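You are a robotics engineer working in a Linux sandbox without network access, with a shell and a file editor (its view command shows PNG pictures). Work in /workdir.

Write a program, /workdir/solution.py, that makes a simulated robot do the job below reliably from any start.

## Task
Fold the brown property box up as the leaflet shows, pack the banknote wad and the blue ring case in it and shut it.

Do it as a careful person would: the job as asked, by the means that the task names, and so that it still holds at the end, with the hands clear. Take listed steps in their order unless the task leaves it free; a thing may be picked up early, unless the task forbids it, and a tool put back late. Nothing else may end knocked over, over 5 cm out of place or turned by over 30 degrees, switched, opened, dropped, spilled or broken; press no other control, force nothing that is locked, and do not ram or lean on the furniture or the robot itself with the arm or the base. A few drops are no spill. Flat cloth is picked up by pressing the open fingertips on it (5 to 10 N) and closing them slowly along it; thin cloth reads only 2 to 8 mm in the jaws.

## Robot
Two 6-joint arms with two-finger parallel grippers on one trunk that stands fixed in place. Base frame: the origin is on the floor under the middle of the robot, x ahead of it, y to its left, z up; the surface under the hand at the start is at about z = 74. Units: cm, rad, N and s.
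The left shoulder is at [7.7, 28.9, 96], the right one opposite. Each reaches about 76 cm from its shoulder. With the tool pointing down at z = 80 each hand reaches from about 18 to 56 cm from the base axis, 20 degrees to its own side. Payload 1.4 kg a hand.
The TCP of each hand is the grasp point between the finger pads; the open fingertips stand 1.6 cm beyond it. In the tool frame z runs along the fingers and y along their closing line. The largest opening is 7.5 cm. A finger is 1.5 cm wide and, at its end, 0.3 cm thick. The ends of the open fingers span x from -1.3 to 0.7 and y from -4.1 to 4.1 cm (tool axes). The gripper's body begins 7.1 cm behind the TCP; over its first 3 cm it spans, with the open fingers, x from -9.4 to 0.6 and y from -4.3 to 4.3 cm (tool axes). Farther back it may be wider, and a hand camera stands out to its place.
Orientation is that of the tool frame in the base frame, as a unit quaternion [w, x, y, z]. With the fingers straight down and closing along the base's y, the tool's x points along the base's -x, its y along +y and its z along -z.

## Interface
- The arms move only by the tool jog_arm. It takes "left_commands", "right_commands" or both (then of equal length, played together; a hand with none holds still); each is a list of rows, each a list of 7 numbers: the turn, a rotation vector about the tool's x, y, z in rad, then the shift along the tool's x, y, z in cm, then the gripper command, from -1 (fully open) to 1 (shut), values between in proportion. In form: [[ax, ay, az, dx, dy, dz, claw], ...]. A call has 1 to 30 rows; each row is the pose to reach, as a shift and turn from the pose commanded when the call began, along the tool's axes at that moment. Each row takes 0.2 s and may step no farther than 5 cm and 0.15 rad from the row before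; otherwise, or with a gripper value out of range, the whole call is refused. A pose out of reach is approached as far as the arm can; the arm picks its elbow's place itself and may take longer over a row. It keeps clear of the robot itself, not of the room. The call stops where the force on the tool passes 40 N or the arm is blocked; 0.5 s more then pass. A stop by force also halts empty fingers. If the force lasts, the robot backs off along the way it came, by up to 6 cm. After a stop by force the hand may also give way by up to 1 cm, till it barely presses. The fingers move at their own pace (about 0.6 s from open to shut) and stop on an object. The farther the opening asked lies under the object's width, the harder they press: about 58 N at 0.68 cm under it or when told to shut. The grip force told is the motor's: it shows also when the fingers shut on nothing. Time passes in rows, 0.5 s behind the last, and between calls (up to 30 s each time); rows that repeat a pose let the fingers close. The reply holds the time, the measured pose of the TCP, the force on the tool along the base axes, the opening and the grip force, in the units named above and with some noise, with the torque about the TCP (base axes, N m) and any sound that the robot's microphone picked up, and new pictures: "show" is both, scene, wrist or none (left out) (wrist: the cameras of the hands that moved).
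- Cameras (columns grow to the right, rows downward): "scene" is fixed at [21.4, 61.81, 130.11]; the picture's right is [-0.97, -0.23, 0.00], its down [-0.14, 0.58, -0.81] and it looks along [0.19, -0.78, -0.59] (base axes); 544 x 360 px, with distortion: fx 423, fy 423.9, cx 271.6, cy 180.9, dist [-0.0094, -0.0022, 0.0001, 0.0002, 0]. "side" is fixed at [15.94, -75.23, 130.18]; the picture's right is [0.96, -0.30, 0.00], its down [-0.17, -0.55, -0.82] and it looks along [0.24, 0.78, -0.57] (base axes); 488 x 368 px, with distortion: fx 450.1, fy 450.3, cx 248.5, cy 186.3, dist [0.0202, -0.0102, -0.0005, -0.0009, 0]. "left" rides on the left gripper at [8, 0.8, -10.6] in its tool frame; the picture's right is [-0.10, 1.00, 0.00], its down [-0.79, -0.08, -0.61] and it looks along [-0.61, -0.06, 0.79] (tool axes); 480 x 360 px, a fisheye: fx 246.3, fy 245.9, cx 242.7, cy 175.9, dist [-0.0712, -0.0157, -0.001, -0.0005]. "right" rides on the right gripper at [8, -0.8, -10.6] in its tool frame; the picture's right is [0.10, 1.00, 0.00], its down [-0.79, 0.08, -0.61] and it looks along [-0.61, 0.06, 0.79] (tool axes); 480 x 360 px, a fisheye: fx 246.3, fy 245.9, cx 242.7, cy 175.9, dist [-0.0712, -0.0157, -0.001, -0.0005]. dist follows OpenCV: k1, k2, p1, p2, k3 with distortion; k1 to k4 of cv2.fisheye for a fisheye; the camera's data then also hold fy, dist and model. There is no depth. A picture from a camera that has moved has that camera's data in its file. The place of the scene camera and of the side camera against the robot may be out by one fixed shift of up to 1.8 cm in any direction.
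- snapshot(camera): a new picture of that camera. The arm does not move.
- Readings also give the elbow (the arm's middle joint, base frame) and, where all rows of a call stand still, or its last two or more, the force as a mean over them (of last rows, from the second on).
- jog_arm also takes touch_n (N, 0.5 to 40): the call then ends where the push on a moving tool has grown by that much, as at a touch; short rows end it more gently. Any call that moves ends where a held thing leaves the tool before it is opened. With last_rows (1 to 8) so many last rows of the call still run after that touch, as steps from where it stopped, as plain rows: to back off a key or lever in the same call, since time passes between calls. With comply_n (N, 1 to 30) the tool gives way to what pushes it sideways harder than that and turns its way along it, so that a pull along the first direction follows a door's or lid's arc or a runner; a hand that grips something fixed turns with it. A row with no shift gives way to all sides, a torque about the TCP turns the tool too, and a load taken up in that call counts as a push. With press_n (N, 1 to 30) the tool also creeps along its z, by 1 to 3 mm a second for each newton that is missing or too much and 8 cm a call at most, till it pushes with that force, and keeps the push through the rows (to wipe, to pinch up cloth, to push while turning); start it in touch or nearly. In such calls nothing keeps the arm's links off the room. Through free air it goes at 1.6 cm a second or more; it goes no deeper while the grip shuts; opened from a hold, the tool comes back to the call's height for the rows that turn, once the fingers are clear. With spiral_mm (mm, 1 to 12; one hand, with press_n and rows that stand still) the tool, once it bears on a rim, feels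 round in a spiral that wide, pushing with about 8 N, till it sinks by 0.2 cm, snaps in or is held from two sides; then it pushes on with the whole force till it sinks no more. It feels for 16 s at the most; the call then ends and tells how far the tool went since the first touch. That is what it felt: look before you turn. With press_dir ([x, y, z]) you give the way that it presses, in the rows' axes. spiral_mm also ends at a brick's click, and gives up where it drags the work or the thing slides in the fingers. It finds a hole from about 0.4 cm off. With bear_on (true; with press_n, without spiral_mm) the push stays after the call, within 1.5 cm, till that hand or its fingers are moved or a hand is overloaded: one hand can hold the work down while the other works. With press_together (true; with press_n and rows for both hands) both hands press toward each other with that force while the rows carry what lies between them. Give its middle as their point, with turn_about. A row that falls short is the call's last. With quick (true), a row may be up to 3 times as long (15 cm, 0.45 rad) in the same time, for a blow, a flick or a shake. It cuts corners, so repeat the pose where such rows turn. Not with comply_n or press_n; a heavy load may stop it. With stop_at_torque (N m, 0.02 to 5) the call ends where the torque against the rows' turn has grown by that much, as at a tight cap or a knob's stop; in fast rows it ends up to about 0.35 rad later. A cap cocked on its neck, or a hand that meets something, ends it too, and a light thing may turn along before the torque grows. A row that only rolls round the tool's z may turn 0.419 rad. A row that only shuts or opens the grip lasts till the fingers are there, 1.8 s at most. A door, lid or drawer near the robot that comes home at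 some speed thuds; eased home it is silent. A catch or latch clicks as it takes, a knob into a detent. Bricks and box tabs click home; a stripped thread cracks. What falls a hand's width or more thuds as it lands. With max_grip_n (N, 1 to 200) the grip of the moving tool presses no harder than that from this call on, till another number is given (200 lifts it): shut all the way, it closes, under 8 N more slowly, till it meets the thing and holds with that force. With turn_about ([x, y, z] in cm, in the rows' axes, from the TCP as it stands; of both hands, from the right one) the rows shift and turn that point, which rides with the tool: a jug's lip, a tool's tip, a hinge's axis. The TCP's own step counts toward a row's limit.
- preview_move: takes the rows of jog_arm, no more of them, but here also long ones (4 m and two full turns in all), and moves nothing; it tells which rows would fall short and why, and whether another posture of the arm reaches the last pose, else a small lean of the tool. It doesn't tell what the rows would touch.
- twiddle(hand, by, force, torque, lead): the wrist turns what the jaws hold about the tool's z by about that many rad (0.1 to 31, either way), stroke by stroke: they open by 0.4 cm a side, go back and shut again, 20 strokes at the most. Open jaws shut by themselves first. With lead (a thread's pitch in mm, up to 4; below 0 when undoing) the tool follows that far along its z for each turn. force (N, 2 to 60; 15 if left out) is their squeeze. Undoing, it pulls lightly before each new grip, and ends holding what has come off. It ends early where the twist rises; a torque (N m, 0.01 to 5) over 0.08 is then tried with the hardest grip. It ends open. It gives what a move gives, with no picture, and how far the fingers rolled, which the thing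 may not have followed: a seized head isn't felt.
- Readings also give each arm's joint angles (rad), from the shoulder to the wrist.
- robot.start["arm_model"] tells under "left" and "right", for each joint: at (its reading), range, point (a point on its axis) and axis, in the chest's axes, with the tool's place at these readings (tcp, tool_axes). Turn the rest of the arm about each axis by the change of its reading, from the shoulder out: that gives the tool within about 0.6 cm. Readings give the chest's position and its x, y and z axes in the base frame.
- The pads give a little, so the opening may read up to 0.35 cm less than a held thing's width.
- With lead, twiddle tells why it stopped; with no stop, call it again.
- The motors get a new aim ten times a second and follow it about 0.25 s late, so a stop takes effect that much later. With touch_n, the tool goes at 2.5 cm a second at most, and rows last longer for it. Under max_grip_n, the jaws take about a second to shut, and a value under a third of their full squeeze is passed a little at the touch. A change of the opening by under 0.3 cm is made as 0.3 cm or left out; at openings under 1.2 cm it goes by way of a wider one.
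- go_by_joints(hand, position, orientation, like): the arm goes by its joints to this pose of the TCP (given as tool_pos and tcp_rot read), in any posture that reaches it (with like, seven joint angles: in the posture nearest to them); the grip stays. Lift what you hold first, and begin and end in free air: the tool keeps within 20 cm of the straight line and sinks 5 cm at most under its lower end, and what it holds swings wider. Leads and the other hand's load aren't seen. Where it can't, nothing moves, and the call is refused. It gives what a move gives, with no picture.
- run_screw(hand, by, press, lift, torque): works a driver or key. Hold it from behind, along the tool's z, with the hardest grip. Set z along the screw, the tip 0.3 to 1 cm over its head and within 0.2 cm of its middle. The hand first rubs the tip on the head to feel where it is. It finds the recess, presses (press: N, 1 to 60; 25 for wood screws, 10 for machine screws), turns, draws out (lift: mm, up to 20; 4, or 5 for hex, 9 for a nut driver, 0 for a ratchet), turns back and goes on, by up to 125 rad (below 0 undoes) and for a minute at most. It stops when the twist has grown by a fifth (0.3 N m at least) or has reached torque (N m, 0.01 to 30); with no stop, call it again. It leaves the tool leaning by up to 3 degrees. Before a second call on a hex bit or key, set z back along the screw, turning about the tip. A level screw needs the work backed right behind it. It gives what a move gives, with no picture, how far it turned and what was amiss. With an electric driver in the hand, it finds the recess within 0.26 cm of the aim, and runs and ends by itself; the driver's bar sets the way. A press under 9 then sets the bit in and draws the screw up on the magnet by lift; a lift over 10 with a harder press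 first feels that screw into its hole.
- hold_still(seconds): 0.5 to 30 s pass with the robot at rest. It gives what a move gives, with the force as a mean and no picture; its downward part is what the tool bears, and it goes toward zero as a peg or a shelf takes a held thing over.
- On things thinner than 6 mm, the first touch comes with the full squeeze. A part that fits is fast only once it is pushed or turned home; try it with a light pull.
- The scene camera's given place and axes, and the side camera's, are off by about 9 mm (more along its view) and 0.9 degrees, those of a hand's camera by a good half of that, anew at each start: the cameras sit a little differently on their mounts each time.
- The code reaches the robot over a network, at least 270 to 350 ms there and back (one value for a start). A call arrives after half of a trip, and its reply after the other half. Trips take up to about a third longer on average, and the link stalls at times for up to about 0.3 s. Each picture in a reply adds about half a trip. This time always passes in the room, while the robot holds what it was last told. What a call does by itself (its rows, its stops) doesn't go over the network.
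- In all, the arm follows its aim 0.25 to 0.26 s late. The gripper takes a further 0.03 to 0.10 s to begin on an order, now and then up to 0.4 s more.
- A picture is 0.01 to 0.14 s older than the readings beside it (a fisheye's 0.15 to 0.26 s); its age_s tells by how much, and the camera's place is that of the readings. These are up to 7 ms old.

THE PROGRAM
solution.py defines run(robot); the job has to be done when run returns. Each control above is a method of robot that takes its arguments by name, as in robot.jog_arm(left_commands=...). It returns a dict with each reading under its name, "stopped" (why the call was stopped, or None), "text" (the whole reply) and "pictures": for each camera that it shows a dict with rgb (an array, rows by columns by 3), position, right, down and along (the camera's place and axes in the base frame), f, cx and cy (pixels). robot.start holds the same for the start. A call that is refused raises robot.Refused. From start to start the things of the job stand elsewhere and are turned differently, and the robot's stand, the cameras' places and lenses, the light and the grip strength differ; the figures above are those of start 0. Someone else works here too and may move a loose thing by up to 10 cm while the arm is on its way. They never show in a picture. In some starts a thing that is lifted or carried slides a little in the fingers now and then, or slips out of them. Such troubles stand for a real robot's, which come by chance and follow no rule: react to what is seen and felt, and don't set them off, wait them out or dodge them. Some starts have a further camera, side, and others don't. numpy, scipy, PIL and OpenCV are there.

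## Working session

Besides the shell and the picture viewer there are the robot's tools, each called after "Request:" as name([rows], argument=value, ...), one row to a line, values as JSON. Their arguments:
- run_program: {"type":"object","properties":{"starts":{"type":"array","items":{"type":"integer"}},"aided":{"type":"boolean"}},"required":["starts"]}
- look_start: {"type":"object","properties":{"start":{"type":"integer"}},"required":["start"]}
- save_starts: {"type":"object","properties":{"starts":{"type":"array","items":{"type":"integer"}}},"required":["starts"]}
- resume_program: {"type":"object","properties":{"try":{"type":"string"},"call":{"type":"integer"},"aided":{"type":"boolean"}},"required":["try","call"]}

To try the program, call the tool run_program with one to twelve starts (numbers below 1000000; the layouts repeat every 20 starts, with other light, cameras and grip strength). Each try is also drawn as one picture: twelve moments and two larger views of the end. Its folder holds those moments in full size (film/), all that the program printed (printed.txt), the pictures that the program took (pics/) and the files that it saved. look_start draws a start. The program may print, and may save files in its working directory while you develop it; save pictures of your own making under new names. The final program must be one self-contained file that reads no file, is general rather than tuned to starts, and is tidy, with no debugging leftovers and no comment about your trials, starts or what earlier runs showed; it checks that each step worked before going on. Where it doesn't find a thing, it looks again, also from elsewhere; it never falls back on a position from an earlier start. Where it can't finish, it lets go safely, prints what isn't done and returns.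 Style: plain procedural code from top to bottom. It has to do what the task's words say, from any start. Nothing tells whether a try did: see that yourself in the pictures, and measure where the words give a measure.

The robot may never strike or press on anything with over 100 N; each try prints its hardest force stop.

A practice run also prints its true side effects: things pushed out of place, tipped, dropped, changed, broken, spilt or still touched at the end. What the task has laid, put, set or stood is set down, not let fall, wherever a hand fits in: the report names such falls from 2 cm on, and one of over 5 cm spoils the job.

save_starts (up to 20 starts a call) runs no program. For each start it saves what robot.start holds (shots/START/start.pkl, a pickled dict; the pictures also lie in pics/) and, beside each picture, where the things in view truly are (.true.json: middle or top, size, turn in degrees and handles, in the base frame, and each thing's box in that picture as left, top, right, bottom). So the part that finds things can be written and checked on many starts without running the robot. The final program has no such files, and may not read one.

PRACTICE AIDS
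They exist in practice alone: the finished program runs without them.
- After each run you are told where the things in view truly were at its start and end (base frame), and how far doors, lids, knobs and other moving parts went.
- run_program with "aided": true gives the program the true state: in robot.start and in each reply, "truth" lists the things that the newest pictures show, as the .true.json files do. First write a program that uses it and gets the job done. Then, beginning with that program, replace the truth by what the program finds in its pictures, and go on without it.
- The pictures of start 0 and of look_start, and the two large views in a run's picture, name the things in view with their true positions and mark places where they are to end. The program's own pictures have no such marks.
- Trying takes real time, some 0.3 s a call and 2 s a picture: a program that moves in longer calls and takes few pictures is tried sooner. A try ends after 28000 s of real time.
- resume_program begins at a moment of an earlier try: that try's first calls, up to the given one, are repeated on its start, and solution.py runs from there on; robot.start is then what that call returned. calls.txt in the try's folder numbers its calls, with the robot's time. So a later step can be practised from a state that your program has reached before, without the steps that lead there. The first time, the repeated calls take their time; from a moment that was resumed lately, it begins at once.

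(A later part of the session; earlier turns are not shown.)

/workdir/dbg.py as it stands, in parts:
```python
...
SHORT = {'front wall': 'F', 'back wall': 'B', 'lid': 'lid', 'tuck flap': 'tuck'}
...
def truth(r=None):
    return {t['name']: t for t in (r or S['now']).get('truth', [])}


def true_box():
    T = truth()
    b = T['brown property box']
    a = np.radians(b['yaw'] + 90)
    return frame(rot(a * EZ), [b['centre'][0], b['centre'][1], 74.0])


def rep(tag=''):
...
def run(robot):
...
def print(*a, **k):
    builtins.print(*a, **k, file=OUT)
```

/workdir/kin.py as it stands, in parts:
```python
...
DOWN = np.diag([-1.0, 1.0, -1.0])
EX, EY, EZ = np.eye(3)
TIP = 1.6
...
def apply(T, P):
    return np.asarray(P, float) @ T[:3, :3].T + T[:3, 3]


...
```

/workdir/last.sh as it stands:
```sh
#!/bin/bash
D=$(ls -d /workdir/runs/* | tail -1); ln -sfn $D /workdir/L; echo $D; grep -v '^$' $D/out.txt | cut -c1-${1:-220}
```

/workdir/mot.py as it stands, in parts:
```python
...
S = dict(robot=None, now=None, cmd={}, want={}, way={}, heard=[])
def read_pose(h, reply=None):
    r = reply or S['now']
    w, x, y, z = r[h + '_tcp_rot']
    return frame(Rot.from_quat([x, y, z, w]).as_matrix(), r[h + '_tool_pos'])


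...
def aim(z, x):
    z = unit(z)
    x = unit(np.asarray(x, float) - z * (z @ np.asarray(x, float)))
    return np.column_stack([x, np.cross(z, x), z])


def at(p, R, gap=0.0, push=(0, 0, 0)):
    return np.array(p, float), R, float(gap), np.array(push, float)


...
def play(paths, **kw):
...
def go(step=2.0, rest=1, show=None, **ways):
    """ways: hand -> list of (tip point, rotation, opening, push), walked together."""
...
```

```bash
cd /workdir; cat > e5.py <<'E'


def tip(h):
    return apply(read_pose(h), [0, 0, TIP])


def flick(h, edge, inward, radius, R, top, n=3, F=4):
    out = edge - 1.3 * inward
    go(**{h: [(out + 4 * EZ, R, 0)]}, step=3)
    go(**{h: [(out + 0.3 * EZ, R, 0), (out + 0.0 * EZ, R, 0, -3 * EZ)]}, step=1)
    z = (tip(h) - edge)[2] * EZ
    go(**{h: [(out + z, R, 0, -2 * EZ), (edge + z - 0.2 * inward, R, 0, 2 * inward - 2 * EZ), (edge + z - 0.2 * inward, R, 0, (F + 1) * inward - 2 * EZ)]}, step=0.3)
    p = tip(h)
    way = []
    for i in range(1, n + 1):
        t = np.radians(top * i / n)
        d = inward * np.cos(t) - EZ * np.sin(t)
        way.append(at(p + radius * (inward - d), R, 0, d * F * (1 - 0.6 * i / n)))
    way += [way[-1], at(way[-1][0], R), at(way[-1][0] + EZ - inward, R), at(way[-1][0] + 2 * EZ - 2 * inward, R)]
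    play({h: way})
    rep(f'flick {p - edge}')


def main(robot):
    B = true_box(); RB = B[:3, :3]
    W = lambda *p: apply(B, p)
    U, V = RB[:, 0], RB[:, 1]
    RL = RB @ aim([0.1, -0.7, -1], [-1, 0, 0])
    go(left=[(W(2, 6, 6), RL, 0), (W(2, 6, 0.3), RL, 0), (W(2, 6, 0.1), RL, 0, (0, 0, -15))], step=2); rep('down')
    h = 'right'
    flick(h, W(-9.8, -4, 0), U, 4.95, RB @ aim([-0.1, 0, -1], [0, -1, 0]), 50)
    go(right=[(W(-5, -15, 8), RB @ aim([0, 0, -1], [-1, -1, 0]), 0)], step=3)
    flick(h, W(15.8, -12.1, 0), V, 4.3, RB @ aim([0.3, -0.1, -1], [-1, 0, 0]), 50)
    flick(h, W(-2.5, -18.8, 0), V, 8, RB @ aim([0, -0.1, -1], [-1, 0, 0]), 50)
    R = RB @ aim([0, 1, -1], [-1, 0, 0])
    for v, z in ((21, 5), (20, 1), (14, 1), (8.5, 3.5), (14, 1), (8.5, 3.5), (5.5, 3), (8, 4), (14, 1), (8, 4), (5.5, 3), (4.5, 1.0), (8, 4), (14, 1)):
        go(right=[(W(0, -v, z), R, 0)], step=1.5); rep(f'v {v} z {z}')
    R = RB @ DOWN
    go(right=[(W(0, -14, 13), R, 0), (W(0, -4, 13), R, 0), (W(0, -4, 4), R, 0)])
    for v, z in ((10, 4), (4, 4), (12, 2.5), (4, 4), (12, 2.5), (12.5, 0.3), (12, 2.5), (4, 4)):
        go(right=[(W(0, -v, z), R, 0)], step=1.5); rep(f'back v {v} z {z}')
E
cat kin.py mot.py dbg.py e5.py > solution.py
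cat > brief.sh <<'E'
#!/bin/bash
P=$(ls -d /workdir/runs/* | tail -1 | sed 's/_start.*//')
for d in ${P}_*; do echo $d; grep -v ' tip ' $d/out.txt | sed 's/t=.* t[0-9]* //; s/^\[[0-9]*\]//' | cut -c1-200| tr '\n' ';'; echo; done
E
chmod +x brief.sh
```

```text
(no output)
```

Request:
run_program(starts=[21,10,11], aided=true)

```text
start 21: the program ran to its end; ended at 89 s after 38 calls; force stops 0; side effects: property box is still touched; picture: runs/010_start21/film.png
truly, at the start (base frame, cm): brown property box middle [38.3, 1.5, 74.1], turned -107.0 degrees; banknote wad middle [44.1, 24.2, 74.9], turned -63.0 degrees; brown property box inside top [38.7, 1.4, 74.2], turned -107.0 degrees; blue ring case middle [49.2, -31.3, 75.2], turned 62.0 degrees; brown property box right inner wall middle [33.4, -14.3, 74.1], turned to -0.0 degrees (shut 90.0, open 0.0); brown property box right wall top middle [34.2, -11.7, 74.1], turned to -0.0 degrees (shut 90.0, open 0.0); brown property box right outer wall middle [35.0, -9.1, 74.1], turned to -0.0 degrees (shut 90.0, open 0.0); brown property box right front ear middle [28.4, -6.3, 74.1], turned to -0.0 degrees (shut 90.0, open 0.0); brown property box right back ear middle [42.1, -10.6, 74.1], turned to 0.0 degrees (shut 90.0, open 0.0); brown property box front wall middle [31.4, 3.7, 74.1], turned to 0.0 degrees (shut 90.0, open 0.0); brown property box right lid wing middle [49.5, -12.1, 74.1], turned to 0.0 degrees (shut 90.0, open 0.0); brown property box back wall middle [45.4, -0.7, 74.1], turned to -0.0 degrees (shut 90.0, open 0.0); brown property box lid middle [52.3, -2.9, 74.1], turned to -0.0 degrees (shut 90.0, open 0.0); brown property box left front ear middle [34.6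, 13.6, 74.1], turned to -0.0 degrees (shut 90.0, open 0.0); brown property box left outer wall middle [41.7, 12.1, 74.1], turned to -0.0 degrees (shut 90.0, open 0.0); brown property box left back ear middle [48.3, 9.3, 74.1], turned to 0.0 degrees (shut 90.0, open 0.0)
truly, at the end (base frame, cm): brown property box middle [38.5, 1.4, 74.1], turned -106.0 degrees; banknote wad middle [44.1, 24.2, 74.9], turned -63.0 degrees; brown property box inside top [38.9, 1.3, 74.2], turned -106.0 degrees; blue ring case middle [49.2, -31.3, 75.2], turned 62.0 degrees; brown property box left outer wall middle [41.6, 12.0, 74.1], turned to 0.0 degrees (shut 90.0, open 0.0); brown property box left back ear middle [48.3, 9.4, 74.1], turned to 0.0 degrees (shut 90.0, open 0.0); brown property box left wall top middle [42.3, 14.7, 74.1], turned to -0.0 degrees (shut 90.0, open 0.0); brown property box right outer wall middle [35.4, -9.3, 74.1], turned to 0.5 degrees (shut 90.0, open 0.0); brown property box back wall middle [45.6, -0.7, 74.1], turned to 0.0 degrees (shut 90.0, open 0.0); brown property box left front ear middle [34.5, 13.4, 74.1], turned to 0.0 degrees (shut 90.0, open 0.0); brown property box left inner wall middle [43.1, 17.2, 74.1], turned to -0.0 degrees (shut 90.0, open 0.0); brown property box front wall middle [31.5, 3.4, 74.1], turned to 1.1 degrees (shut 90.0, open 0.0); brown property box right back ear middle [42.5, -10.6, 74.1], turned to 0.0 degrees (shut 90.0, open 0.0); brown property box right wall top middle [34.7, -11.9, 74.1], turned to -0.4 degrees (shut 90.0, open 0.0); brown property box right front ear middle [28.7, -6.7, 74.1], turned to 0.0 degrees (shut 90.0, open 0.0); brown property box right inner wall middle [34.0, -14.5, 74.1],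 turned to -0.2 degrees (shut 90.0, open 0.0)
truly, parts that move: brown property box right inner wall turns from 90 (shut) to 0 (open) degrees: -0 at the start, -0.2 to -0 on the way, -0.2 at the end; brown property box right wall top turns from 90 (shut) to 0 (open) degrees: -0 at the start, -0.4 to -0 on the way, -0.4 at the end; brown property box right outer wall turns from 90 (shut) to 0 (open) degrees: -0 at the start, -0 to 0.5 on the way, 0.5 at the end; brown property box right front ear turns from 90 (shut) to 0 (open) degrees: -0 at the start, -0 to -0 on the way, 0 at the end; brown property box right back ear turns from 90 (shut) to 0 (open) degrees: 0 at the start, 0 to 0 on the way, 0 at the end; brown property box front wall turns from 90 (shut) to 0 (open) degrees: 0 at the start, 0 to 1.2 on the way, 1.1 at the end; brown property box right lid wing turns from 90 (shut) to 0 (open) degrees: 0 at the start, 0 to 0 on the way, -0 at the end; brown property box back wall turns from 90 (shut) to 0 (open) degrees: -0 at the start, -0 to -0 on the way, 0 at the end

start 10: the program ran to its end; ended at 89 s after 38 calls; force stops 0; side effects: property box is still touched; picture: runs/010_start10/film.png
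truly, at the start (base frame, cm): brown property box middle [40.6, -7.8, 74.1], turned -108.0 degrees; banknote wad middle [50.8, 20.9, 74.9], turned 100.0 degrees; brown property box inside top [41.0, -7.9, 74.2], turned -108.0 degrees; blue ring case middle [49.7, -38.1, 75.2], turned 87.0 degrees; brown property box right inner wall middle [35.4, -23.5, 74.1], turned to -0.0 degrees (shut 90.0, open 0.0); brown property box right wall top middle [36.3, -20.9, 74.1], turned to -0.0 degrees (shut 90.0, open 0.0); brown property box left inner wall middle [45.8, 7.9, 74.1], turned to -0.0 degrees (shut 90.0, open 0.0); brown property box left front ear middle [37.0, 4.3, 74.1], turned to -0.0 degrees (shut 90.0, open 0.0)
truly, at the end (base frame, cm): brown property box middle [40.8, -8.0, 74.1], turned -106.0 degrees; banknote wad middle [50.8, 20.9, 74.9], turned 100.0 degrees; brown property box inside top [41.2, -8.1, 74.2], turned -106.0 degrees; blue ring case middle [49.7, -38.1, 75.2], turned 87.0 degrees; brown property box left outer wall middle [43.9, 2.7, 74.1], turned to 0.0 degrees (shut 90.0, open 0.0); brown property box left back ear middle [50.6, 0.0, 74.1], turned to 0.0 degrees (shut 90.0, open 0.0); brown property box left wall top middle [44.7, 5.3, 74.1], turned to -0.0 degrees (shut 90.0, open 0.0); brown property box left inner wall middle [45.4, 7.8, 74.1], turned to -0.0 degrees (shut 90.0, open 0.0); brown property box right outer wall middle [37.8, -18.7, 74.1], turned to 0.2 degrees (shut 90.0, open 0.0); brown property box back wall middle [47.9, -10.1, 74.1], turned to 0.0 degrees (shut 90.0, open 0.0); brown property box front wall middle [33.8, -6.0, 74.1], turned to 0.7 degrees (shut 90.0, open 0.0); brown property box left front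 ear middle [36.8, 4.0, 74.1], turned to 0.0 degrees (shut 90.0, open 0.0); brown property box right front ear middle [31.1, -16.0, 74.1], turned to 0.0 degrees (shut 90.0, open 0.0); brown property box right back ear middle [44.8, -20.0, 74.1], turned to 0.0 degrees (shut 90.0, open 0.0); brown property box right wall top middle [37.0, -21.3, 74.1], turned to -0.1 degrees (shut 90.0, open 0.0); brown property box left lid wing middle [57.7, -2.9, 74.1], turned to 0.0 degrees (shut 90.0, open 0.0)
truly, parts that move: brown property box right inner wall turns from 90 (shut) to 0 (open) degrees: -0 at the start, -0 to -0 on the way, 0 at the end; brown property box right wall top turns from 90 (shut) to 0 (open) degrees: -0 at the start, -0.1 to -0 on the way, -0.1 at the end; brown property box left inner wall turns from 90 (shut) to 0 (open) degrees: -0 at the start, -0 to -0 on the way, -0 at the end; brown property box left front ear turns from 90 (shut) to 0 (open) degrees: -0 at the start, -0 to -0 on the way, 0 at the end; brown property box left outer wall turns from 90 (shut) to 0 (open) degrees: 0 at the start, 0 to 0 on the way, 0 at the end; brown property box left back ear turns from 90 (shut) to 0 (open) degrees: 0 at the start, 0 to 0 on the way, 0 at the end; brown property box left wall top turns from 90 (shut) to 0 (open) degrees: -0 at the start, -0 to -0 on the way, -0 at the end; brown property box back wall turns from 90 (shut) to 0 (open) degrees: 0 at the start, 0 to 0 on the way, 0 at the end

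start 11: the program ran to its end; ended at 85 s after 37 calls; force stops 0; side effects: property box is still touched; picture: runs/010_start11/film.png
truly, at the start (base frame, cm): brown property box middle [37.8, -10.2, 74.1], turned -91.0 degrees; banknote wad middle [52.8, 23.2, 74.9], turned -58.0 degrees; brown property box inside top [38.2, -10.2, 74.2], turned -91.0 degrees; blue ring case middle [45.7, -34.1, 75.2], turned 108.0 degrees; brown property box left front ear middle [30.9, 0.4, 74.1], turned to -0.0 degrees (shut 90.0, open 0.0); brown property box left inner wall middle [38.2, 6.3, 74.1], turned to -0.0 degrees (shut 90.0, open 0.0); brown property box left wall top middle [38.1, 3.6, 74.1], turned to -0.0 degrees (shut 90.0, open 0.0); brown property box left outer wall middle [38.1, 0.9, 74.1], turned to -0.0 degrees (shut 90.0, open 0.0); brown property box front wall middle [30.5, -10.0, 74.1], turned to 0.0 degrees (shut 90.0, open 0.0); brown property box left back ear middle [45.2, 0.0, 74.1], turned to 0.0 degrees (shut 90.0, open 0.0); brown property box back wall middle [45.2, -10.4, 74.1], turned to -0.0 degrees (shut 90.0, open 0.0); brown property box left lid wing middle [52.8, -1.0, 74.1], turned to 0.0 degrees (shut 90.0, open 0.0); brown property box right front ear middle [30.4, -20.5, 74.1], turned to -0.0 degrees (shut 90.0, open 0.0); brown property box right inner wall middle [37.4, -26.7, 74.1], turned to -0.0 degrees (shut 90.0, open 0.0); brown property box right outer wall middle [37.6, -21.3, 74.1], turned to -0.0 degrees (shut 90.0, open 0.0); brown property box lid middle [52.4, -10.6, 74.1], turned to -0.0 degrees (shut 90.0, open 0.0)
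truly, at the end (base frame, cm): brown property box middle [38.0, -10.3, 74.1], turned -90.0 degrees; banknote wad middle [52.8, 23.2, 74.9], turned -58.0 degrees; brown property box inside top [38.4, -10.3, 74.2], turned -90.0 degrees; blue ring case middle [45.7, -34.1, 75.2], turned 108.0 degrees; brown property box left outer wall middle [38.0, 0.8, 74.1], turned to 0.0 degrees (shut 90.0, open 0.0); brown property box left back ear middle [45.2, 0.1, 74.1], turned to 0.0 degrees (shut 90.0, open 0.0); brown property box left wall top middle [38.1, 3.5, 74.1], turned to -0.0 degrees (shut 90.0, open 0.0); brown property box left inner wall middle [38.1, 6.2, 74.1], turned to -0.0 degrees (shut 90.0, open 0.0); brown property box right outer wall middle [37.9, -21.4, 74.1], turned to 0.3 degrees (shut 90.0, open 0.0); brown property box back wall middle [45.3, -10.3, 74.1], turned to 0.0 degrees (shut 90.0, open 0.0); brown property box left front ear middle [30.9, 0.2, 74.1], turned to 0.0 degrees (shut 90.0, open 0.0); brown property box front wall middle [30.7, -10.3, 74.1], turned to 0.5 degrees (shut 90.0, open 0.0); brown property box right front ear middle [30.7, -20.7, 74.1], turned to 0.0 degrees (shut 90.0, open 0.0); brown property box right back ear middle [45.1, -20.8, 74.1], turned to 0.0 degrees (shut 90.0, open 0.0); brown property box right wall top middle [37.9, -24.1, 74.1], turned to -0.3 degrees (shut 90.0, open 0.0); brown property box left lid wing middle [52.8, -0.8, 74.1], turned to 0.0 degrees (shut 90.0, open 0.0)
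truly, parts that move: brown property box left front ear turns from 90 (shut) to 0 (open) degrees: -0 at the start, -0 to -0 on the way, 0 at the end; brown property box left inner wall turns from 90 (shut) to 0 (open) degrees: -0 at the start, -0 to -0 on the way, -0 at the end; brown property box left wall top turns from 90 (shut) to 0 (open) degrees: -0 at the start, -0 to -0 on the way, -0 at the end; brown property box left outer wall turns from 90 (shut) to 0 (open) degrees: -0 at the start, -0 to -0 on the way, 0 at the end; brown property box front wall turns from 90 (shut) to 0 (open) degrees: 0 at the start, 0 to 0.5 on the way, 0.5 at the end; brown property box left back ear turns from 90 (shut) to 0 (open) degrees: 0 at the start, 0 to 0 on the way, 0 at the end; brown property box back wall turns from 90 (shut) to 0 (open) degrees: -0 at the start, -0 to -0 on the way, 0 at the end; brown property box left lid wing turns from 90 (shut) to 0 (open) degrees: 0 at the start, 0 to 0 on the way, 0 at the end
```

```bash
cd /workdir; ./brief.sh
```

```text
/workdir/runs/010_start10
 down ; flick [ 0.14 -0.1   0.06] F=1; flick [ 0.28  0.43 -0.03] F=1; flick [-0.19 -0.33  0.06] F=1; v 21 z 5 F=1; v 20 z 1 F=1; v 14 z 1 F=1; v 8.5 z 3.5 F=1; v 14 z 1 F=1; v 8.5 z 3.5 F=1; v 5.5 z 3 F=1; v 8 z 4 F=1; v 14 z 1 F=1; v 8 z 4 F=1; v 5.5 z 3 F=1; v 4.5 z 1.0 F=1; v 8 z 4 F=1; v 14 z 1 F=1; back v 10 z 4 F=1; back v 4 z 4 F=1; back v 12 z 2.5 F=1; back v 4 z 4 F=1; back v 12 z 2.5 F=1; back v 12.5 z 0.3 F=1; back v 12 z 2.5 F=1; back v 4 z 4 F=1;
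/workdir/runs/010_start11
 down ; flick [ 0.13 -0.11  0.06] ; flick [-0.21  0.44  0.28] ; flick [ 0.02 -0.22 -0.03] ; v 21 z 5 ; v 20 z 1 ; v 14 z 1 ; v 8.5 z 3.5 ; v 14 z 1 ; v 8.5 z 3.5 ; v 5.5 z 3 ; v 8 z 4 ; v 14 z 1 ; v 8 z 4 ; v 5.5 z 3 ; v 4.5 z 1.0 ; v 8 z 4 ; v 14 z 1 ; back v 10 z 4 ; back v 4 z 4 ; back v 12 z 2.5 ; back v 4 z 4 ; back v 12 z 2.5 ; back v 12.5 z 0.3 ; back v 12 z 2.5 ; back v 4 z 4 ;
/workdir/runs/010_start21
 down ; flick [-0.42  0.05  0.18] F=1; flick [-0.05  0.46  0.25] F=1; flick [0.18 0.09 0.03] F=1; v 21 z 5 F=1; v 20 z 1 F=1; v 14 z 1 F=1; v 8.5 z 3.5 F=1; v 14 z 1 F=1; v 8.5 z 3.5 F=1; v 5.5 z 3 F=1; v 8 z 4 F=1; v 14 z 1 F=1; v 8 z 4 F=1; v 5.5 z 3 F=1; v 4.5 z 1.0 F=1; v 8 z 4 F=1; v 14 z 1 F=1; back v 10 z 4 F=1; back v 4 z 4 F=1; back v 12 z 2.5 F=1; back v 4 z 4 F=1; back v 12 z 2.5 F=1; back v 12.5 z 0.3 F=1; back v 12 z 2.5 F=1; back v 4 z 4 F=1;
```

```bash
cd /workdir
cat > e6.py <<'E'


def tip(h):
    return apply(read_pose(h), [0, 0, TIP])


def anchor(h):
    w = S['want'][h]
    S['want'][h] = (tip(h),) + w[1:]
    return tip(h)


def ang(*ks):
    a = {SHORT[n[19:]]: t['now'] for n, t in truth().items() if 'moves' in t}
    return np.array([a.get(k, np.nan) for k in ks])


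def main(robot):
    B = true_box(); RB = B[:3, :3]
    W = lambda *p: apply(B, p)
    U, V = RB[:, 0], RB[:, 1]
    RL = RB @ aim([0.1, -0.4, -1], [-1, 0, 0])
    go(left=[(W(-2.5, 3, 6), RL, 0), (W(-2.5, 3, 0.3), RL, 0), (W(-2.5, 3, 0.1), RL, 0, -22 * EZ - 3 * V)], step=2); rep('down')
    h = 'right'
    rng = np.random.default_rng(0)
    H = lambda: round(float(np.radians(ang('rO', 'rT', 'rI')) @ [10.2, 5.2, 4.7]), 2)
    for name, tilt, gap, xd in [('outer', -15, 0, [-1, 0, 0]), ('outer', -5, 0, [-1, 0, 0]), ('outer', 5, 0, [-1, 0, 0]), ('outer', 20, 0, [-1, 0, 0]), ('outer', 45, 0, [-1, 0, 0]), ('outer', 58, 0, [-1, 0, 0]),
                                ('pad', 58, 2, [-1, 0, 0]), ('pad', 40, 3, [-1, 0, 0]), ('pad', 25, 7.5, [-1, 0, 0]), ('pad', 15, 7.5, [-1, 0, 0]), ('pad', 8, 7.5, [-1, 0, 0]), ('xedge', -5, 0, [-0.3, 1, 0])]:
        for k in range(6):
            F = [4, 8][k % 2]; n = [1, 3, 6][k // 2]
            B = true_box()
            t = np.radians(tilt)
            R = RB @ aim([0, np.sin(t), -np.cos(t)], xd)
            off = R[:, 1] * gap / 2
            edge = W(-2.5, -18.8, 0) + off
            out = edge - 1.0 * V * (1 + (name == 'xedge'))
            go(right=[(out + 3 * EZ, R, gap)], step=3)
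            go(right=[(out + 0.6 * EZ, R, gap), (out + 0.2 * EZ, R, gap, -4 * EZ)], step=1)
            p0 = anchor(h)
            go(right=[(p0, R, gap, -0.5 * EZ), (p0 + 0.8 * V, R, gap, 1 * V - 0.5 * EZ)], step=0.3)
            tr = []
            for f in (3, F, F):
                p = anchor(h); tr.append(RB.T @ (p - p0))
                go(right=[(p, R, gap, f * V - 1.0 * EZ)])
            p = anchor(h); tr.append(RB.T @ (p - p0))
            h0 = H()
            go(right=[(p + 1.2 * EZ + 0.1 * V, R, gap, F * (V - 0.12 * EZ))], step=1.25 / n)
            h1 = H(); p1 = RB.T @ (tip(h) - p)
            S['now'] = robot.hold_still(seconds=3)
            print(name, tilt, 'F', F, 'n', n, 'H', h0, h1, H(), 'at', RB.T @ (p - edge), 'dv', np.array(tr)[:, 1], 'dz', np.array(tr)[:, 2], 'lift', p1, 'box', truth()['brown property box']['centre'][1])
            go(right=[(out + 2 * EZ - V, R, gap)], step=3)
            if abs(H()) > 0.03:
                go(right=[(edge + 1 * V + 2 * EZ, R, gap), (edge + 1 * V + 0.2 * EZ, R, gap, -4 * EZ), (edge + 1 * V + 2 * EZ, R, gap)], step=1)
E
cat kin.py mot.py dbg.py e6.py > solution.py
```

```text
(no output)
```

Request:
run_program(starts=[11], aided=true)

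```text
start 11: the program ran to its end; ended at 1283 s after 684 calls; force stops 0; side effects: property box is still touched; picture: runs/011_start11/film.png
truly, at the start (base frame, cm): brown property box middle [37.8, -10.2, 74.1], turned -91.0 degrees; banknote wad middle [52.8, 23.2, 74.9], turned -58.0 degrees; brown property box inside top [38.2, -10.2, 74.2], turned -91.0 degrees; blue ring case middle [45.7, -34.1, 75.2], turned 108.0 degrees; brown property box left front ear middle [30.9, 0.4, 74.1], turned to -0.0 degrees (shut 90.0, open 0.0); brown property box left inner wall middle [38.2, 6.3, 74.1], turned to -0.0 degrees (shut 90.0, open 0.0); brown property box left wall top middle [38.1, 3.6, 74.1], turned to -0.0 degrees (shut 90.0, open 0.0); brown property box left outer wall middle [38.1, 0.9, 74.1], turned to -0.0 degrees (shut 90.0, open 0.0); brown property box front wall middle [30.5, -10.0, 74.1], turned to 0.0 degrees (shut 90.0, open 0.0); brown property box left back ear middle [45.2, 0.0, 74.1], turned to 0.0 degrees (shut 90.0, open 0.0); brown property box back wall middle [45.2, -10.4, 74.1], turned to -0.0 degrees (shut 90.0, open 0.0); brown property box left lid wing middle [52.8, -1.0, 74.1], turned to 0.0 degrees (shut 90.0, open 0.0); brown property box right front ear middle [30.4, -20.5, 74.1], turned to -0.0 degrees (shut 90.0, open 0.0); brown property box right inner wall middle [37.4, -26.7, 74.1], turned to -0.0 degrees (shut 90.0, open 0.0); brown property box right outer wall middle [37.6, -21.3, 74.1], turned to -0.0 degrees (shut 90.0, open 0.0); brown property box lid middle [52.4, -10.6, 74.1], turned to -0.0 degrees (shut 90.0, open 0.0)
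truly, at the end (base frame, cm): brown property box middle [37.7, -10.6, 74.1], turned -91.0 degrees; banknote wad middle [52.8, 23.2, 74.9], turned -58.0 degrees; brown property box inside top [38.1, -10.6, 74.2], turned -91.0 degrees; blue ring case middle [46.5, -31.6, 75.2], turned 100.0 degrees; brown property box right inner wall middle [37.5, -27.1, 74.1], turned to 0.0 degrees (shut 90.0, open 0.0); brown property box left outer wall middle [37.9, 0.5, 74.1], turned to 0.0 degrees (shut 90.0, open 0.0); brown property box front wall middle [30.4, -10.5, 74.1], turned to 0.0 degrees (shut 90.0, open 0.0); brown property box left front ear middle [30.7, -0.1, 74.1], turned to 0.0 degrees (shut 90.0, open 0.0); brown property box right wall top middle [37.6, -24.4, 74.1], turned to -0.0 degrees (shut 90.0, open 0.0); brown property box left wall top middle [37.9, 3.2, 74.1], turned to -0.0 degrees (shut 90.0, open 0.0); brown property box back wall middle [45.1, -10.7, 74.1], turned to -0.0 degrees (shut 90.0, open 0.0); brown property box left back ear middle [45.1, -0.3, 74.1], turned to 0.0 degrees (shut 90.0, open 0.0); brown property box right outer wall middle [37.6, -21.7, 74.1], turned to 0.0 degrees (shut 90.0, open 0.0); brown property box left inner wall middle [38.0, 5.9, 74.1], turned to -0.0 degrees (shut 90.0, open 0.0); brown property box right front ear middle [30.4, -20.9, 74.1], turned to 0.0 degrees (shut 90.0, open 0.0); brown property box right back ear middle [44.8, -21.1, 74.1], turned to 0.0 degrees (shut 90.0, open 0.0)
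truly, parts that move: brown property box left front ear turns from 90 (shut) to 0 (open) degrees: -0 at the start, -0 to -0 on the way, 0 at the end; brown property box left inner wall turns from 90 (shut) to 0 (open) degrees: -0 at the start, -0 to -0 on the way, -0 at the end; brown property box left wall top turns from 90 (shut) to 0 (open) degrees: -0 at the start, -0 to -0 on the way, -0 at the end; brown property box left outer wall turns from 90 (shut) to 0 (open) degrees: -0 at the start, -0 to -0 on the way, 0 at the end; brown property box front wall turns from 90 (shut) to 0 (open) degrees: 0 at the start, 0 to 0 on the way, 0 at the end; brown property box left back ear turns from 90 (shut) to 0 (open) degrees: 0 at the start, 0 to 0 on the way, 0 at the end; brown property box back wall turns from 90 (shut) to 0 (open) degrees: -0 at the start, -0 to -0 on the way, -0 at the end; brown property box left lid wing turns from 90 (shut) to 0 (open) degrees: 0 at the start, 0 to 0 on the way, 0 at the end
```

```bash
cd /workdir; ./last.sh | sed 's/  */ /g; s/\[ /[/g; s/ \]/]/g; s/0\././g'
```

```text
/workdir/runs/011_start11
[1] down t=5.6 box [37.8, -1.2, 74.1] y-91.0 t0 
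 l tip [-2.99 2.93 .61] err [-.49 -.07 .51] F [-.7 3.2 26.7] gap .0
outer -15 F 4 n 1 H .0 1.11 1.11 at [.16 -.15 .04] dv [.62 .71 .75 .75] dz [.04 .04 .03 .03] lift [.04 .12 1.18] box -1.2
outer -15 F 8 n 1 H .01 .95 .95 at [.19 -.02 .02] dv [.65 .7 .88 .89] dz [.01 .01 -.02 -.01] lift [.02 .09 1.02] box -1.2
outer -15 F 4 n 3 H .0 1.02 1.02 at [.14 -.14 .02] dv [.66 .74 .77 .77] dz [.02 -.01 . .] lift [.02 .08 1.09] box -1.2
outer -15 F 8 n 3 H .0 1.15 1.15 at [.08 -.03 .01] dv [.64 .74 .88 .89] dz [.05 .04 -.02 -.02] lift [.03 .15 1.22] box -1.2
outer -15 F 4 n 6 H .0 1.02 1.02 at [.09 -.16 .04] dv [.66 .73 .77 .77] dz [.04 .02 .03 .02] lift [-. .11 1.08] box -1.2
outer -15 F 8 n 6 H .0 .96 .96 at [.15 -.05 .02] dv [.58 .67 .8 .8] dz [.02 -.01 -.02 -.03] lift [.03 .15 1.04] box -1.2
outer -5 F 4 n 1 H -.0 1.03 1.1 at [.09 -.16 -.03] dv [.68 .73 .75 .76] dz [.04 .03 .04 .04] lift [.04 .1 1.09] box -1.2
outer -5 F 8 n 1 H .01 .96 .96 at [.04 -.06 -.03] dv [.6 .64 .78 .79] dz [.02 .02 .02 .02] lift [.02 .1 1.03] box -1.2
outer -5 F 4 n 3 H .0 1.03 1.03 at [.04 -.19 -.03] dv [.61 .64 .65 .65] dz [.05 .04 .03 .03] lift [.05 .1 1.11] box -1.2
outer -5 F 8 n 3 H .0 1.09 1.09 at [.05 -.06 -.03] dv [.62 .66 .8 .82] dz [.04 .03 .04 .04] lift [.04 .13 1.14] box -1.2
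outer -5 F 4 n 6 H -.01 1.02 1.02 at [.06 -.17 -.02] dv [.53 .56 .59 .62] dz [.04 .03 .03 .02] lift [.02 .09 1.12] box -1.2
outer -5 F 8 n 6 H .01 1.08 1.08 at [.04 -.09 -.02] dv [.56 .6 .73 .74] dz [.06 .05 .04 .04] lift [.05 .14 1.13] box -1.2
outer 5 F 4 n 1 H .0 .0 .0 at [.07 -.18 -.02] dv [.25 .72 .78 .79] dz [.02 .06 .07 .07] lift [-.18 1.62 1.07] box -1.3
outer 5 F 8 n 1 H .0 .14 .14 at [.06 .05 -.04] dv [.16 .14 .78 .86] dz [.01 .01 .07 .05] lift [-.23 3.16 1.27] box -1.3
outer 5 F 4 n 3 H .0 .0 .0 at [-.03 -.54 -.08] dv [.3 .31 .34 .34] dz [.03 .02 .03 .03] lift [.08 1.6 1.21] box -1.3
outer 5 F 8 n 3 H .0 .1 .1 at [.02 . -.05] dv [.13 .66 .84 .85] dz [.04 .05 .05 .04] lift [-.12 3.25 1.31] box -1.3
outer 5 F 4 n 6 H .04 1.0 1.0 at [-.02 -.5 -.06] dv [.34 .35 .39 .39] dz [.04 .05 .04 .04] lift [. .41 1.06] box -1.3
outer 5 F 8 n 6 H .02 1.05 1.05 at [.06 -.01 -.07] dv [.31 .32 .81 .87] dz [.02 .01 .06 .03] lift [.01 .12 1.12] box -1.3
outer 20 F 4 n 1 H .02 .01 .01 at [.13 -.1 -.05] dv [.83 .92 .97 1.] dz [.05 .08 .09 .09] lift [-.33 1.56 1.39] box -1.3
outer 20 F 8 n 1 H .0 .17 .17 at [.09 . -.01] dv [.9 .97 1.15 1.16] dz [.09 .09 .13 .14] lift [-.57 2.8 1.77] box -1.3
outer 20 F 4 n 3 H .0 .0 .0 at [-.24 2.55 .43] dv [.99 1.27 2.52 3.8] dz [.16 .26 .45 .58] lift [-.05 1.42 1.41] box -1.3
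outer 20 F 8 n 3 H .0 .0 .0 at [-.45 5.92 1.53] dv [1. 1.27 4.2 7.12] dz [.15 .24 .97 1.68] lift [.18 2.98 2.] box -1.3
outer 20 F 4 n 6 H .0 .0 .0 at [.14 -.16 -.04] dv [.9 .99 1.02 1.02] dz [.11 .12 .11 .11] lift [-.27 1.52 1.39] box -1.3
outer 20 F 8 n 6 H .0 .04 .04 at [.24 -.06 -.02] dv [.74 .78 .94 .95] dz [.06 .08 .12 .12] lift [-.66 3.1 1.78] box -1.3
outer 45 F 4 n 1 H -.0 -.01 -.01 at [.72 -.12 .09] dv [.67 1.14 1.23 1.23] dz [.12 .24 .3 .29] lift [-.34 1.4 1.67] box -1.3
outer 45 F 8 n 1 H .0 .0 .0 at [.28 2.29 .96] dv [.62 1.13 1.34 3.4] dz [.1 .24 .29 1.16] lift [-.9 2.47 2.29] box -1.3
outer 45 F 4 n 3 H .0 .0 .0 at [.38 .13 .06] dv [.82 1.09 1.29 1.34] dz [.14 .21 .29 .26] lift [-.23 1.3 1.52] box -1.4
outer 45 F 8 n 3 H .0 .0 .0 at [-.79 4.79 2.08] dv [.62 1.34 3.68 5.94] dz [.11 .44 1.32 2.28] lift [-.62 2.16 2.19] box -1.4
outer 45 F 4 n 6 H .0 .0 .0 at [-.45 2.39 .61] dv [.83 1.41 2.53 3.62] dz [.11 .31 .52 .8] lift [-.35 1.25 1.55] box -1.4
outer 45 F 8 n 6 H .0 .0 .0 at [-.1 2.49 .91] dv [.92 1.18 1.43 3.63] dz [.08 .2 .27 1.09] lift [-.7 2.35 2.16] box -1.4
outer 58 F 4 n 1 H .0 .0 .0 at [.01 1.25 .3] dv [.82 1.18 1.64 2.52] dz [.08 .22 .32 .49] lift [-.4 1.04 1.73] box -1.4
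outer 58 F 8 n 1 H .0 .0 .0 at [-.5 3.65 1.56] dv [.75 1.19 3.04 4.91] dz [.18 .21 .98 1.76] lift [-.58 1.89 2.3] box -1.4
outer 58 F 4 n 3 H .0 1.0 1.0 at [.53 -.11 -.02] dv [.7 1.14 1.2 1.22] dz [.1 .14 .17 .17] lift [-.02 .15 1.06] box -1.4
outer 58 F 8 n 3 H .0 .0 .0 at [-.32 3.75 1.68] dv [.89 1.34 3.3 5.17] dz [.11 .22 1.03 1.88] lift [-.64 1.87 2.02] box -1.4
outer 58 F 4 n 6 H .0 .35 .35 at [.54 -.15 -.06] dv [.92 1.11 1.14 1.14] dz [.16 .11 .13 .13] lift [-.42 1.15 1.58] box -1.4
outer 58 F 8 n 6 H .0 1.05 1.05 at [.18 .16 -.03] dv [.91 1.35 1.49 1.49] dz [.11 .13 .14 .14] lift [. .13 1.09] box -1.4
pad 58 F 4 n 1 H .0 .0 .0 at [-.19 1.69 .61] dv [.64 1.19 2.08 2.97] dz [.14 .36 .54 .74] lift [-.28 1.03 1.68] box -1.4
pad 58 F 8 n 1 H .0 .0 .0 at [-.11 3.58 1.9] dv [.65 1.13 2.91 4.79] dz [.1 .25 1.1 2.01] lift [-.56 1.86 2.27] box -1.4
pad 58 F 4 n 3 H .0 1.05 1.05 at [.67 .02 .19] dv [.69 1.19 1.29 1.29] dz [.11 .26 .3 .29] lift [-.02 .1 1.1] box -1.4
pad 58 F 8 n 3 H .0 1.15 1.15 at [.59 .11 .21] dv [.74 1.25 1.46 1.5] dz [.15 .32 .38 .35] lift [.02 .14 1.22] box -1.4
pad 58 F 4 n 6 H .0 .0 .0 at [.36 .2 .18] dv [.87 1.32 1.45 1.48] dz [.14 .27 .27 .28] lift [-.16 1.07 1.47] box -1.4
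pad 58 F 8 n 6 H .0 1.03 1.03 at [.65 .03 .12] dv [.73 1.07 1.21 1.24] dz [.15 .2 .24 .24] lift [-.02 .15 1.08] box -1.4
pad 40 F 4 n 1 H .0 .0 .0 at [-.07 2.61 1.1] dv [.98 1.71 2.82 3.95] dz [.24 .48 .83 1.2] lift [.08 1.19 1.91] box -1.4
pad 40 F 8 n 1 H .0 .0 .0 at [.51 2.31 1.] dv [.92 1.32 1.58 3.53] dz [.14 .32 .41 1.1] lift [-.41 2.43 2.26] box -1.4
pad 40 F 4 n 3 H .0 .0 .0 at [-.23 2.65 1.06] dv [.91 1.66 2.79 3.87] dz [.27 .53 .78 1.16] lift [-.4 1.23 1.6] box -1.5
pad 40 F 8 n 3 H .0 .0 .0 at [-.66 4.88 2.42] dv [.89 1.51 3.86 6.11] dz [.1 .4 1.36 2.48] lift [-.23 2.34 2.43] box -1.5
pad 40 F 4 n 6 H .0 .0 .0 at [-.01 2.4 .88] dv [1.06 1.42 2.47 3.57] dz [.2 .34 .6 .96] lift [-.24 1.28 1.59] box -1.5
pad 40 F 8 n 6 H .0 .0 .0 at [-.52 4.86 2.26] dv [.88 1.38 3.75 6.12] dz [.15 .3 1.27 2.35] lift [-.36 2.28 2.28] box -1.5
pad 25 F 4 n 1 H .0 .0 .0 at [.12 2.28 .72] dv [.94 1.37 2.37 3.53] dz [.19 .36 .61 .84] lift [.23 1.37 1.6] box -1.5
pad 25 F 8 n 1 H .0 .0 .0 at [-.16 5.45 1.96] dv [.95 1.3 4.06 6.66] dz [.16 .32 1.2 2.05] lift [.06 2.74 2.22] box -1.5
pad 25 F 4 n 3 H .0 .0 .0 at [.2 2.16 .62] dv [.94 1.3 2.23 3.38] dz [.16 .28 .58 .7] lift [.28 1.35 1.59] box -1.5
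pad 25 F 8 n 3 H .0 .0 .0 at [.01 5.41 2.03] dv [.92 1.31 3.97 6.63] dz [.22 .34 1.2 2.14] lift [.15 2.77 2.17] box -1.5
pad 25 F 4 n 6 H .0 .0 .0 at [.16 .02 .07] dv [.9 1.12 1.23 1.23] dz [.13 .22 .2 .17] lift [-.07 1.27 1.51] box -1.5
pad 25 F 8 n 6 H .0 .0 .0 at [-.36 5.39 1.98] dv [1.02 1.28 3.99 6.61] dz [.18 .28 1.17 2.07] lift [.11 2.7 2.08] box -1.5
pad 15 F 4 n 1 H .0 .0 .0 at [.11 -.01 .08] dv [.13 .12 1.01 1.24] dz [-.01 -.01 .24 .16] lift [-.03 1.11 1.26] box -1.5
pad 15 F 8 n 1 H .03 .2 .2 at [.1 .13 .1] dv [.15 .12 1.25 1.38] dz [-.01 -. .26 .17] lift [-.13 2.65 1.57] box -1.5
pad 15 F 4 n 3 H .0 .23 .23 at [.21 . .03] dv [.68 1.22 1.35 1.37] dz [.07 .18 .15 .13] lift [.22 1.19 1.49] box -1.5
pad 15 F 8 n 3 H .0 .1 .1 at [.16 .15 .03] dv [.37 .37 1.44 1.6] dz [.04 .04 .28 .12] lift [-.04 2.58 1.72] box -1.5
pad 15 F 4 n 6 H -.01 -.01 -.01 at [.19 -.01 .05] dv [.54 .56 1.25 1.32] dz [.08 .1 .18 .15] lift [.11 1.2 1.38] box -1.6
pad 15 F 8 n 6 H .02 .06 .06 at [.11 .19 .09] dv [.11 .09 1.36 1.5] dz [.01 .02 .33 .17] lift [.05 2.88 1.61] box -1.6
pad 8 F 4 n 1 H -.0 -.0 -.0 at [-.01 -.76 -.09] dv [.45 .46 .49 .49] dz [-.01 -.01 -.01 -.01] lift [.15 1.33 1.23] box -1.6
pad 8 F 8 n 1 H -.0 .04 .04 at [.13 .22 .05] dv [.43 .44 1.25 1.46] dz [. . .14 .12] lift [.05 2.3 1.49] box -1.6
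pad 8 F 4 n 3 H .0 .02 .02 at [.1 -.75 -.04] dv [.44 .47 .53 .54] dz [.04 .05 .05 .05] lift [.36 1.38 1.32] box -1.6
pad 8 F 8 n 3 H .0 1.07 1.07 at [.09 .2 .01] dv [.56 .62 1.23 1.35] dz [.02 .03 .1 .06] lift [.07 .12 1.19] box -1.6
pad 8 F 4 n 6 H .0 .0 .0 at [.1 -.7 -.04] dv [.39 .41 .53 .55] dz [.01 .01 .04 .04] lift [.25 1.32 1.28] box -1.6
pad 8 F 8 n 6 H .0 1.06 1.06 at [.12 .21 .01] dv [.8 .9 1.21 1.3] dz [.02 .01 .06 .05] lift [.05 .08 1.11] box -1.6
xedge -5 F 4 n 1 H .0 1.05 1.05 at [.06 -.64 .04] dv [.28 1.04 1.53 1.57] dz [.05 .18 .15 .1] lift [-.05 .09 1.1] box -1.6
xedge -5 F 8 n 1 H .0 1.09 1.09 at [-.33 -.5 .01] dv [.3 .31 1.65 1.78] dz [.07 .07 .12 .07] lift [-. .11 1.15] box -1.6
xedge -5 F 4 n 3 H .0 1.19 1.19 at [-.32 -.61 .] dv [.29 1. 1.55 1.6] dz [.06 .14 .08 .05] lift [.04 .09 1.24] box -1.6
xedge -5 F 8 n 3 H .0 1.1 1.1 at [-.11 -.5 .04] dv [.29 1.06 1.67 1.71] dz [.05 .14 .14 .1] lift [-.01 .1 1.14] box -1.6
xedge -5 F 4 n 6 H .0 .0 .0 at [-.26 -1.8 .01] dv [.33 .33 .37 .37] dz [.06 .06 .07 .06] lift [-.06 1.44 1.27] box -1.6
xedge -5 F 8 n 6 H .0 .0 .0 at [-.73 3.91 .35] dv [.13 .13 3.07 6.01] dz [.07 .07 .41 .41] lift [.47 3.03 1.64] box -1.6
```

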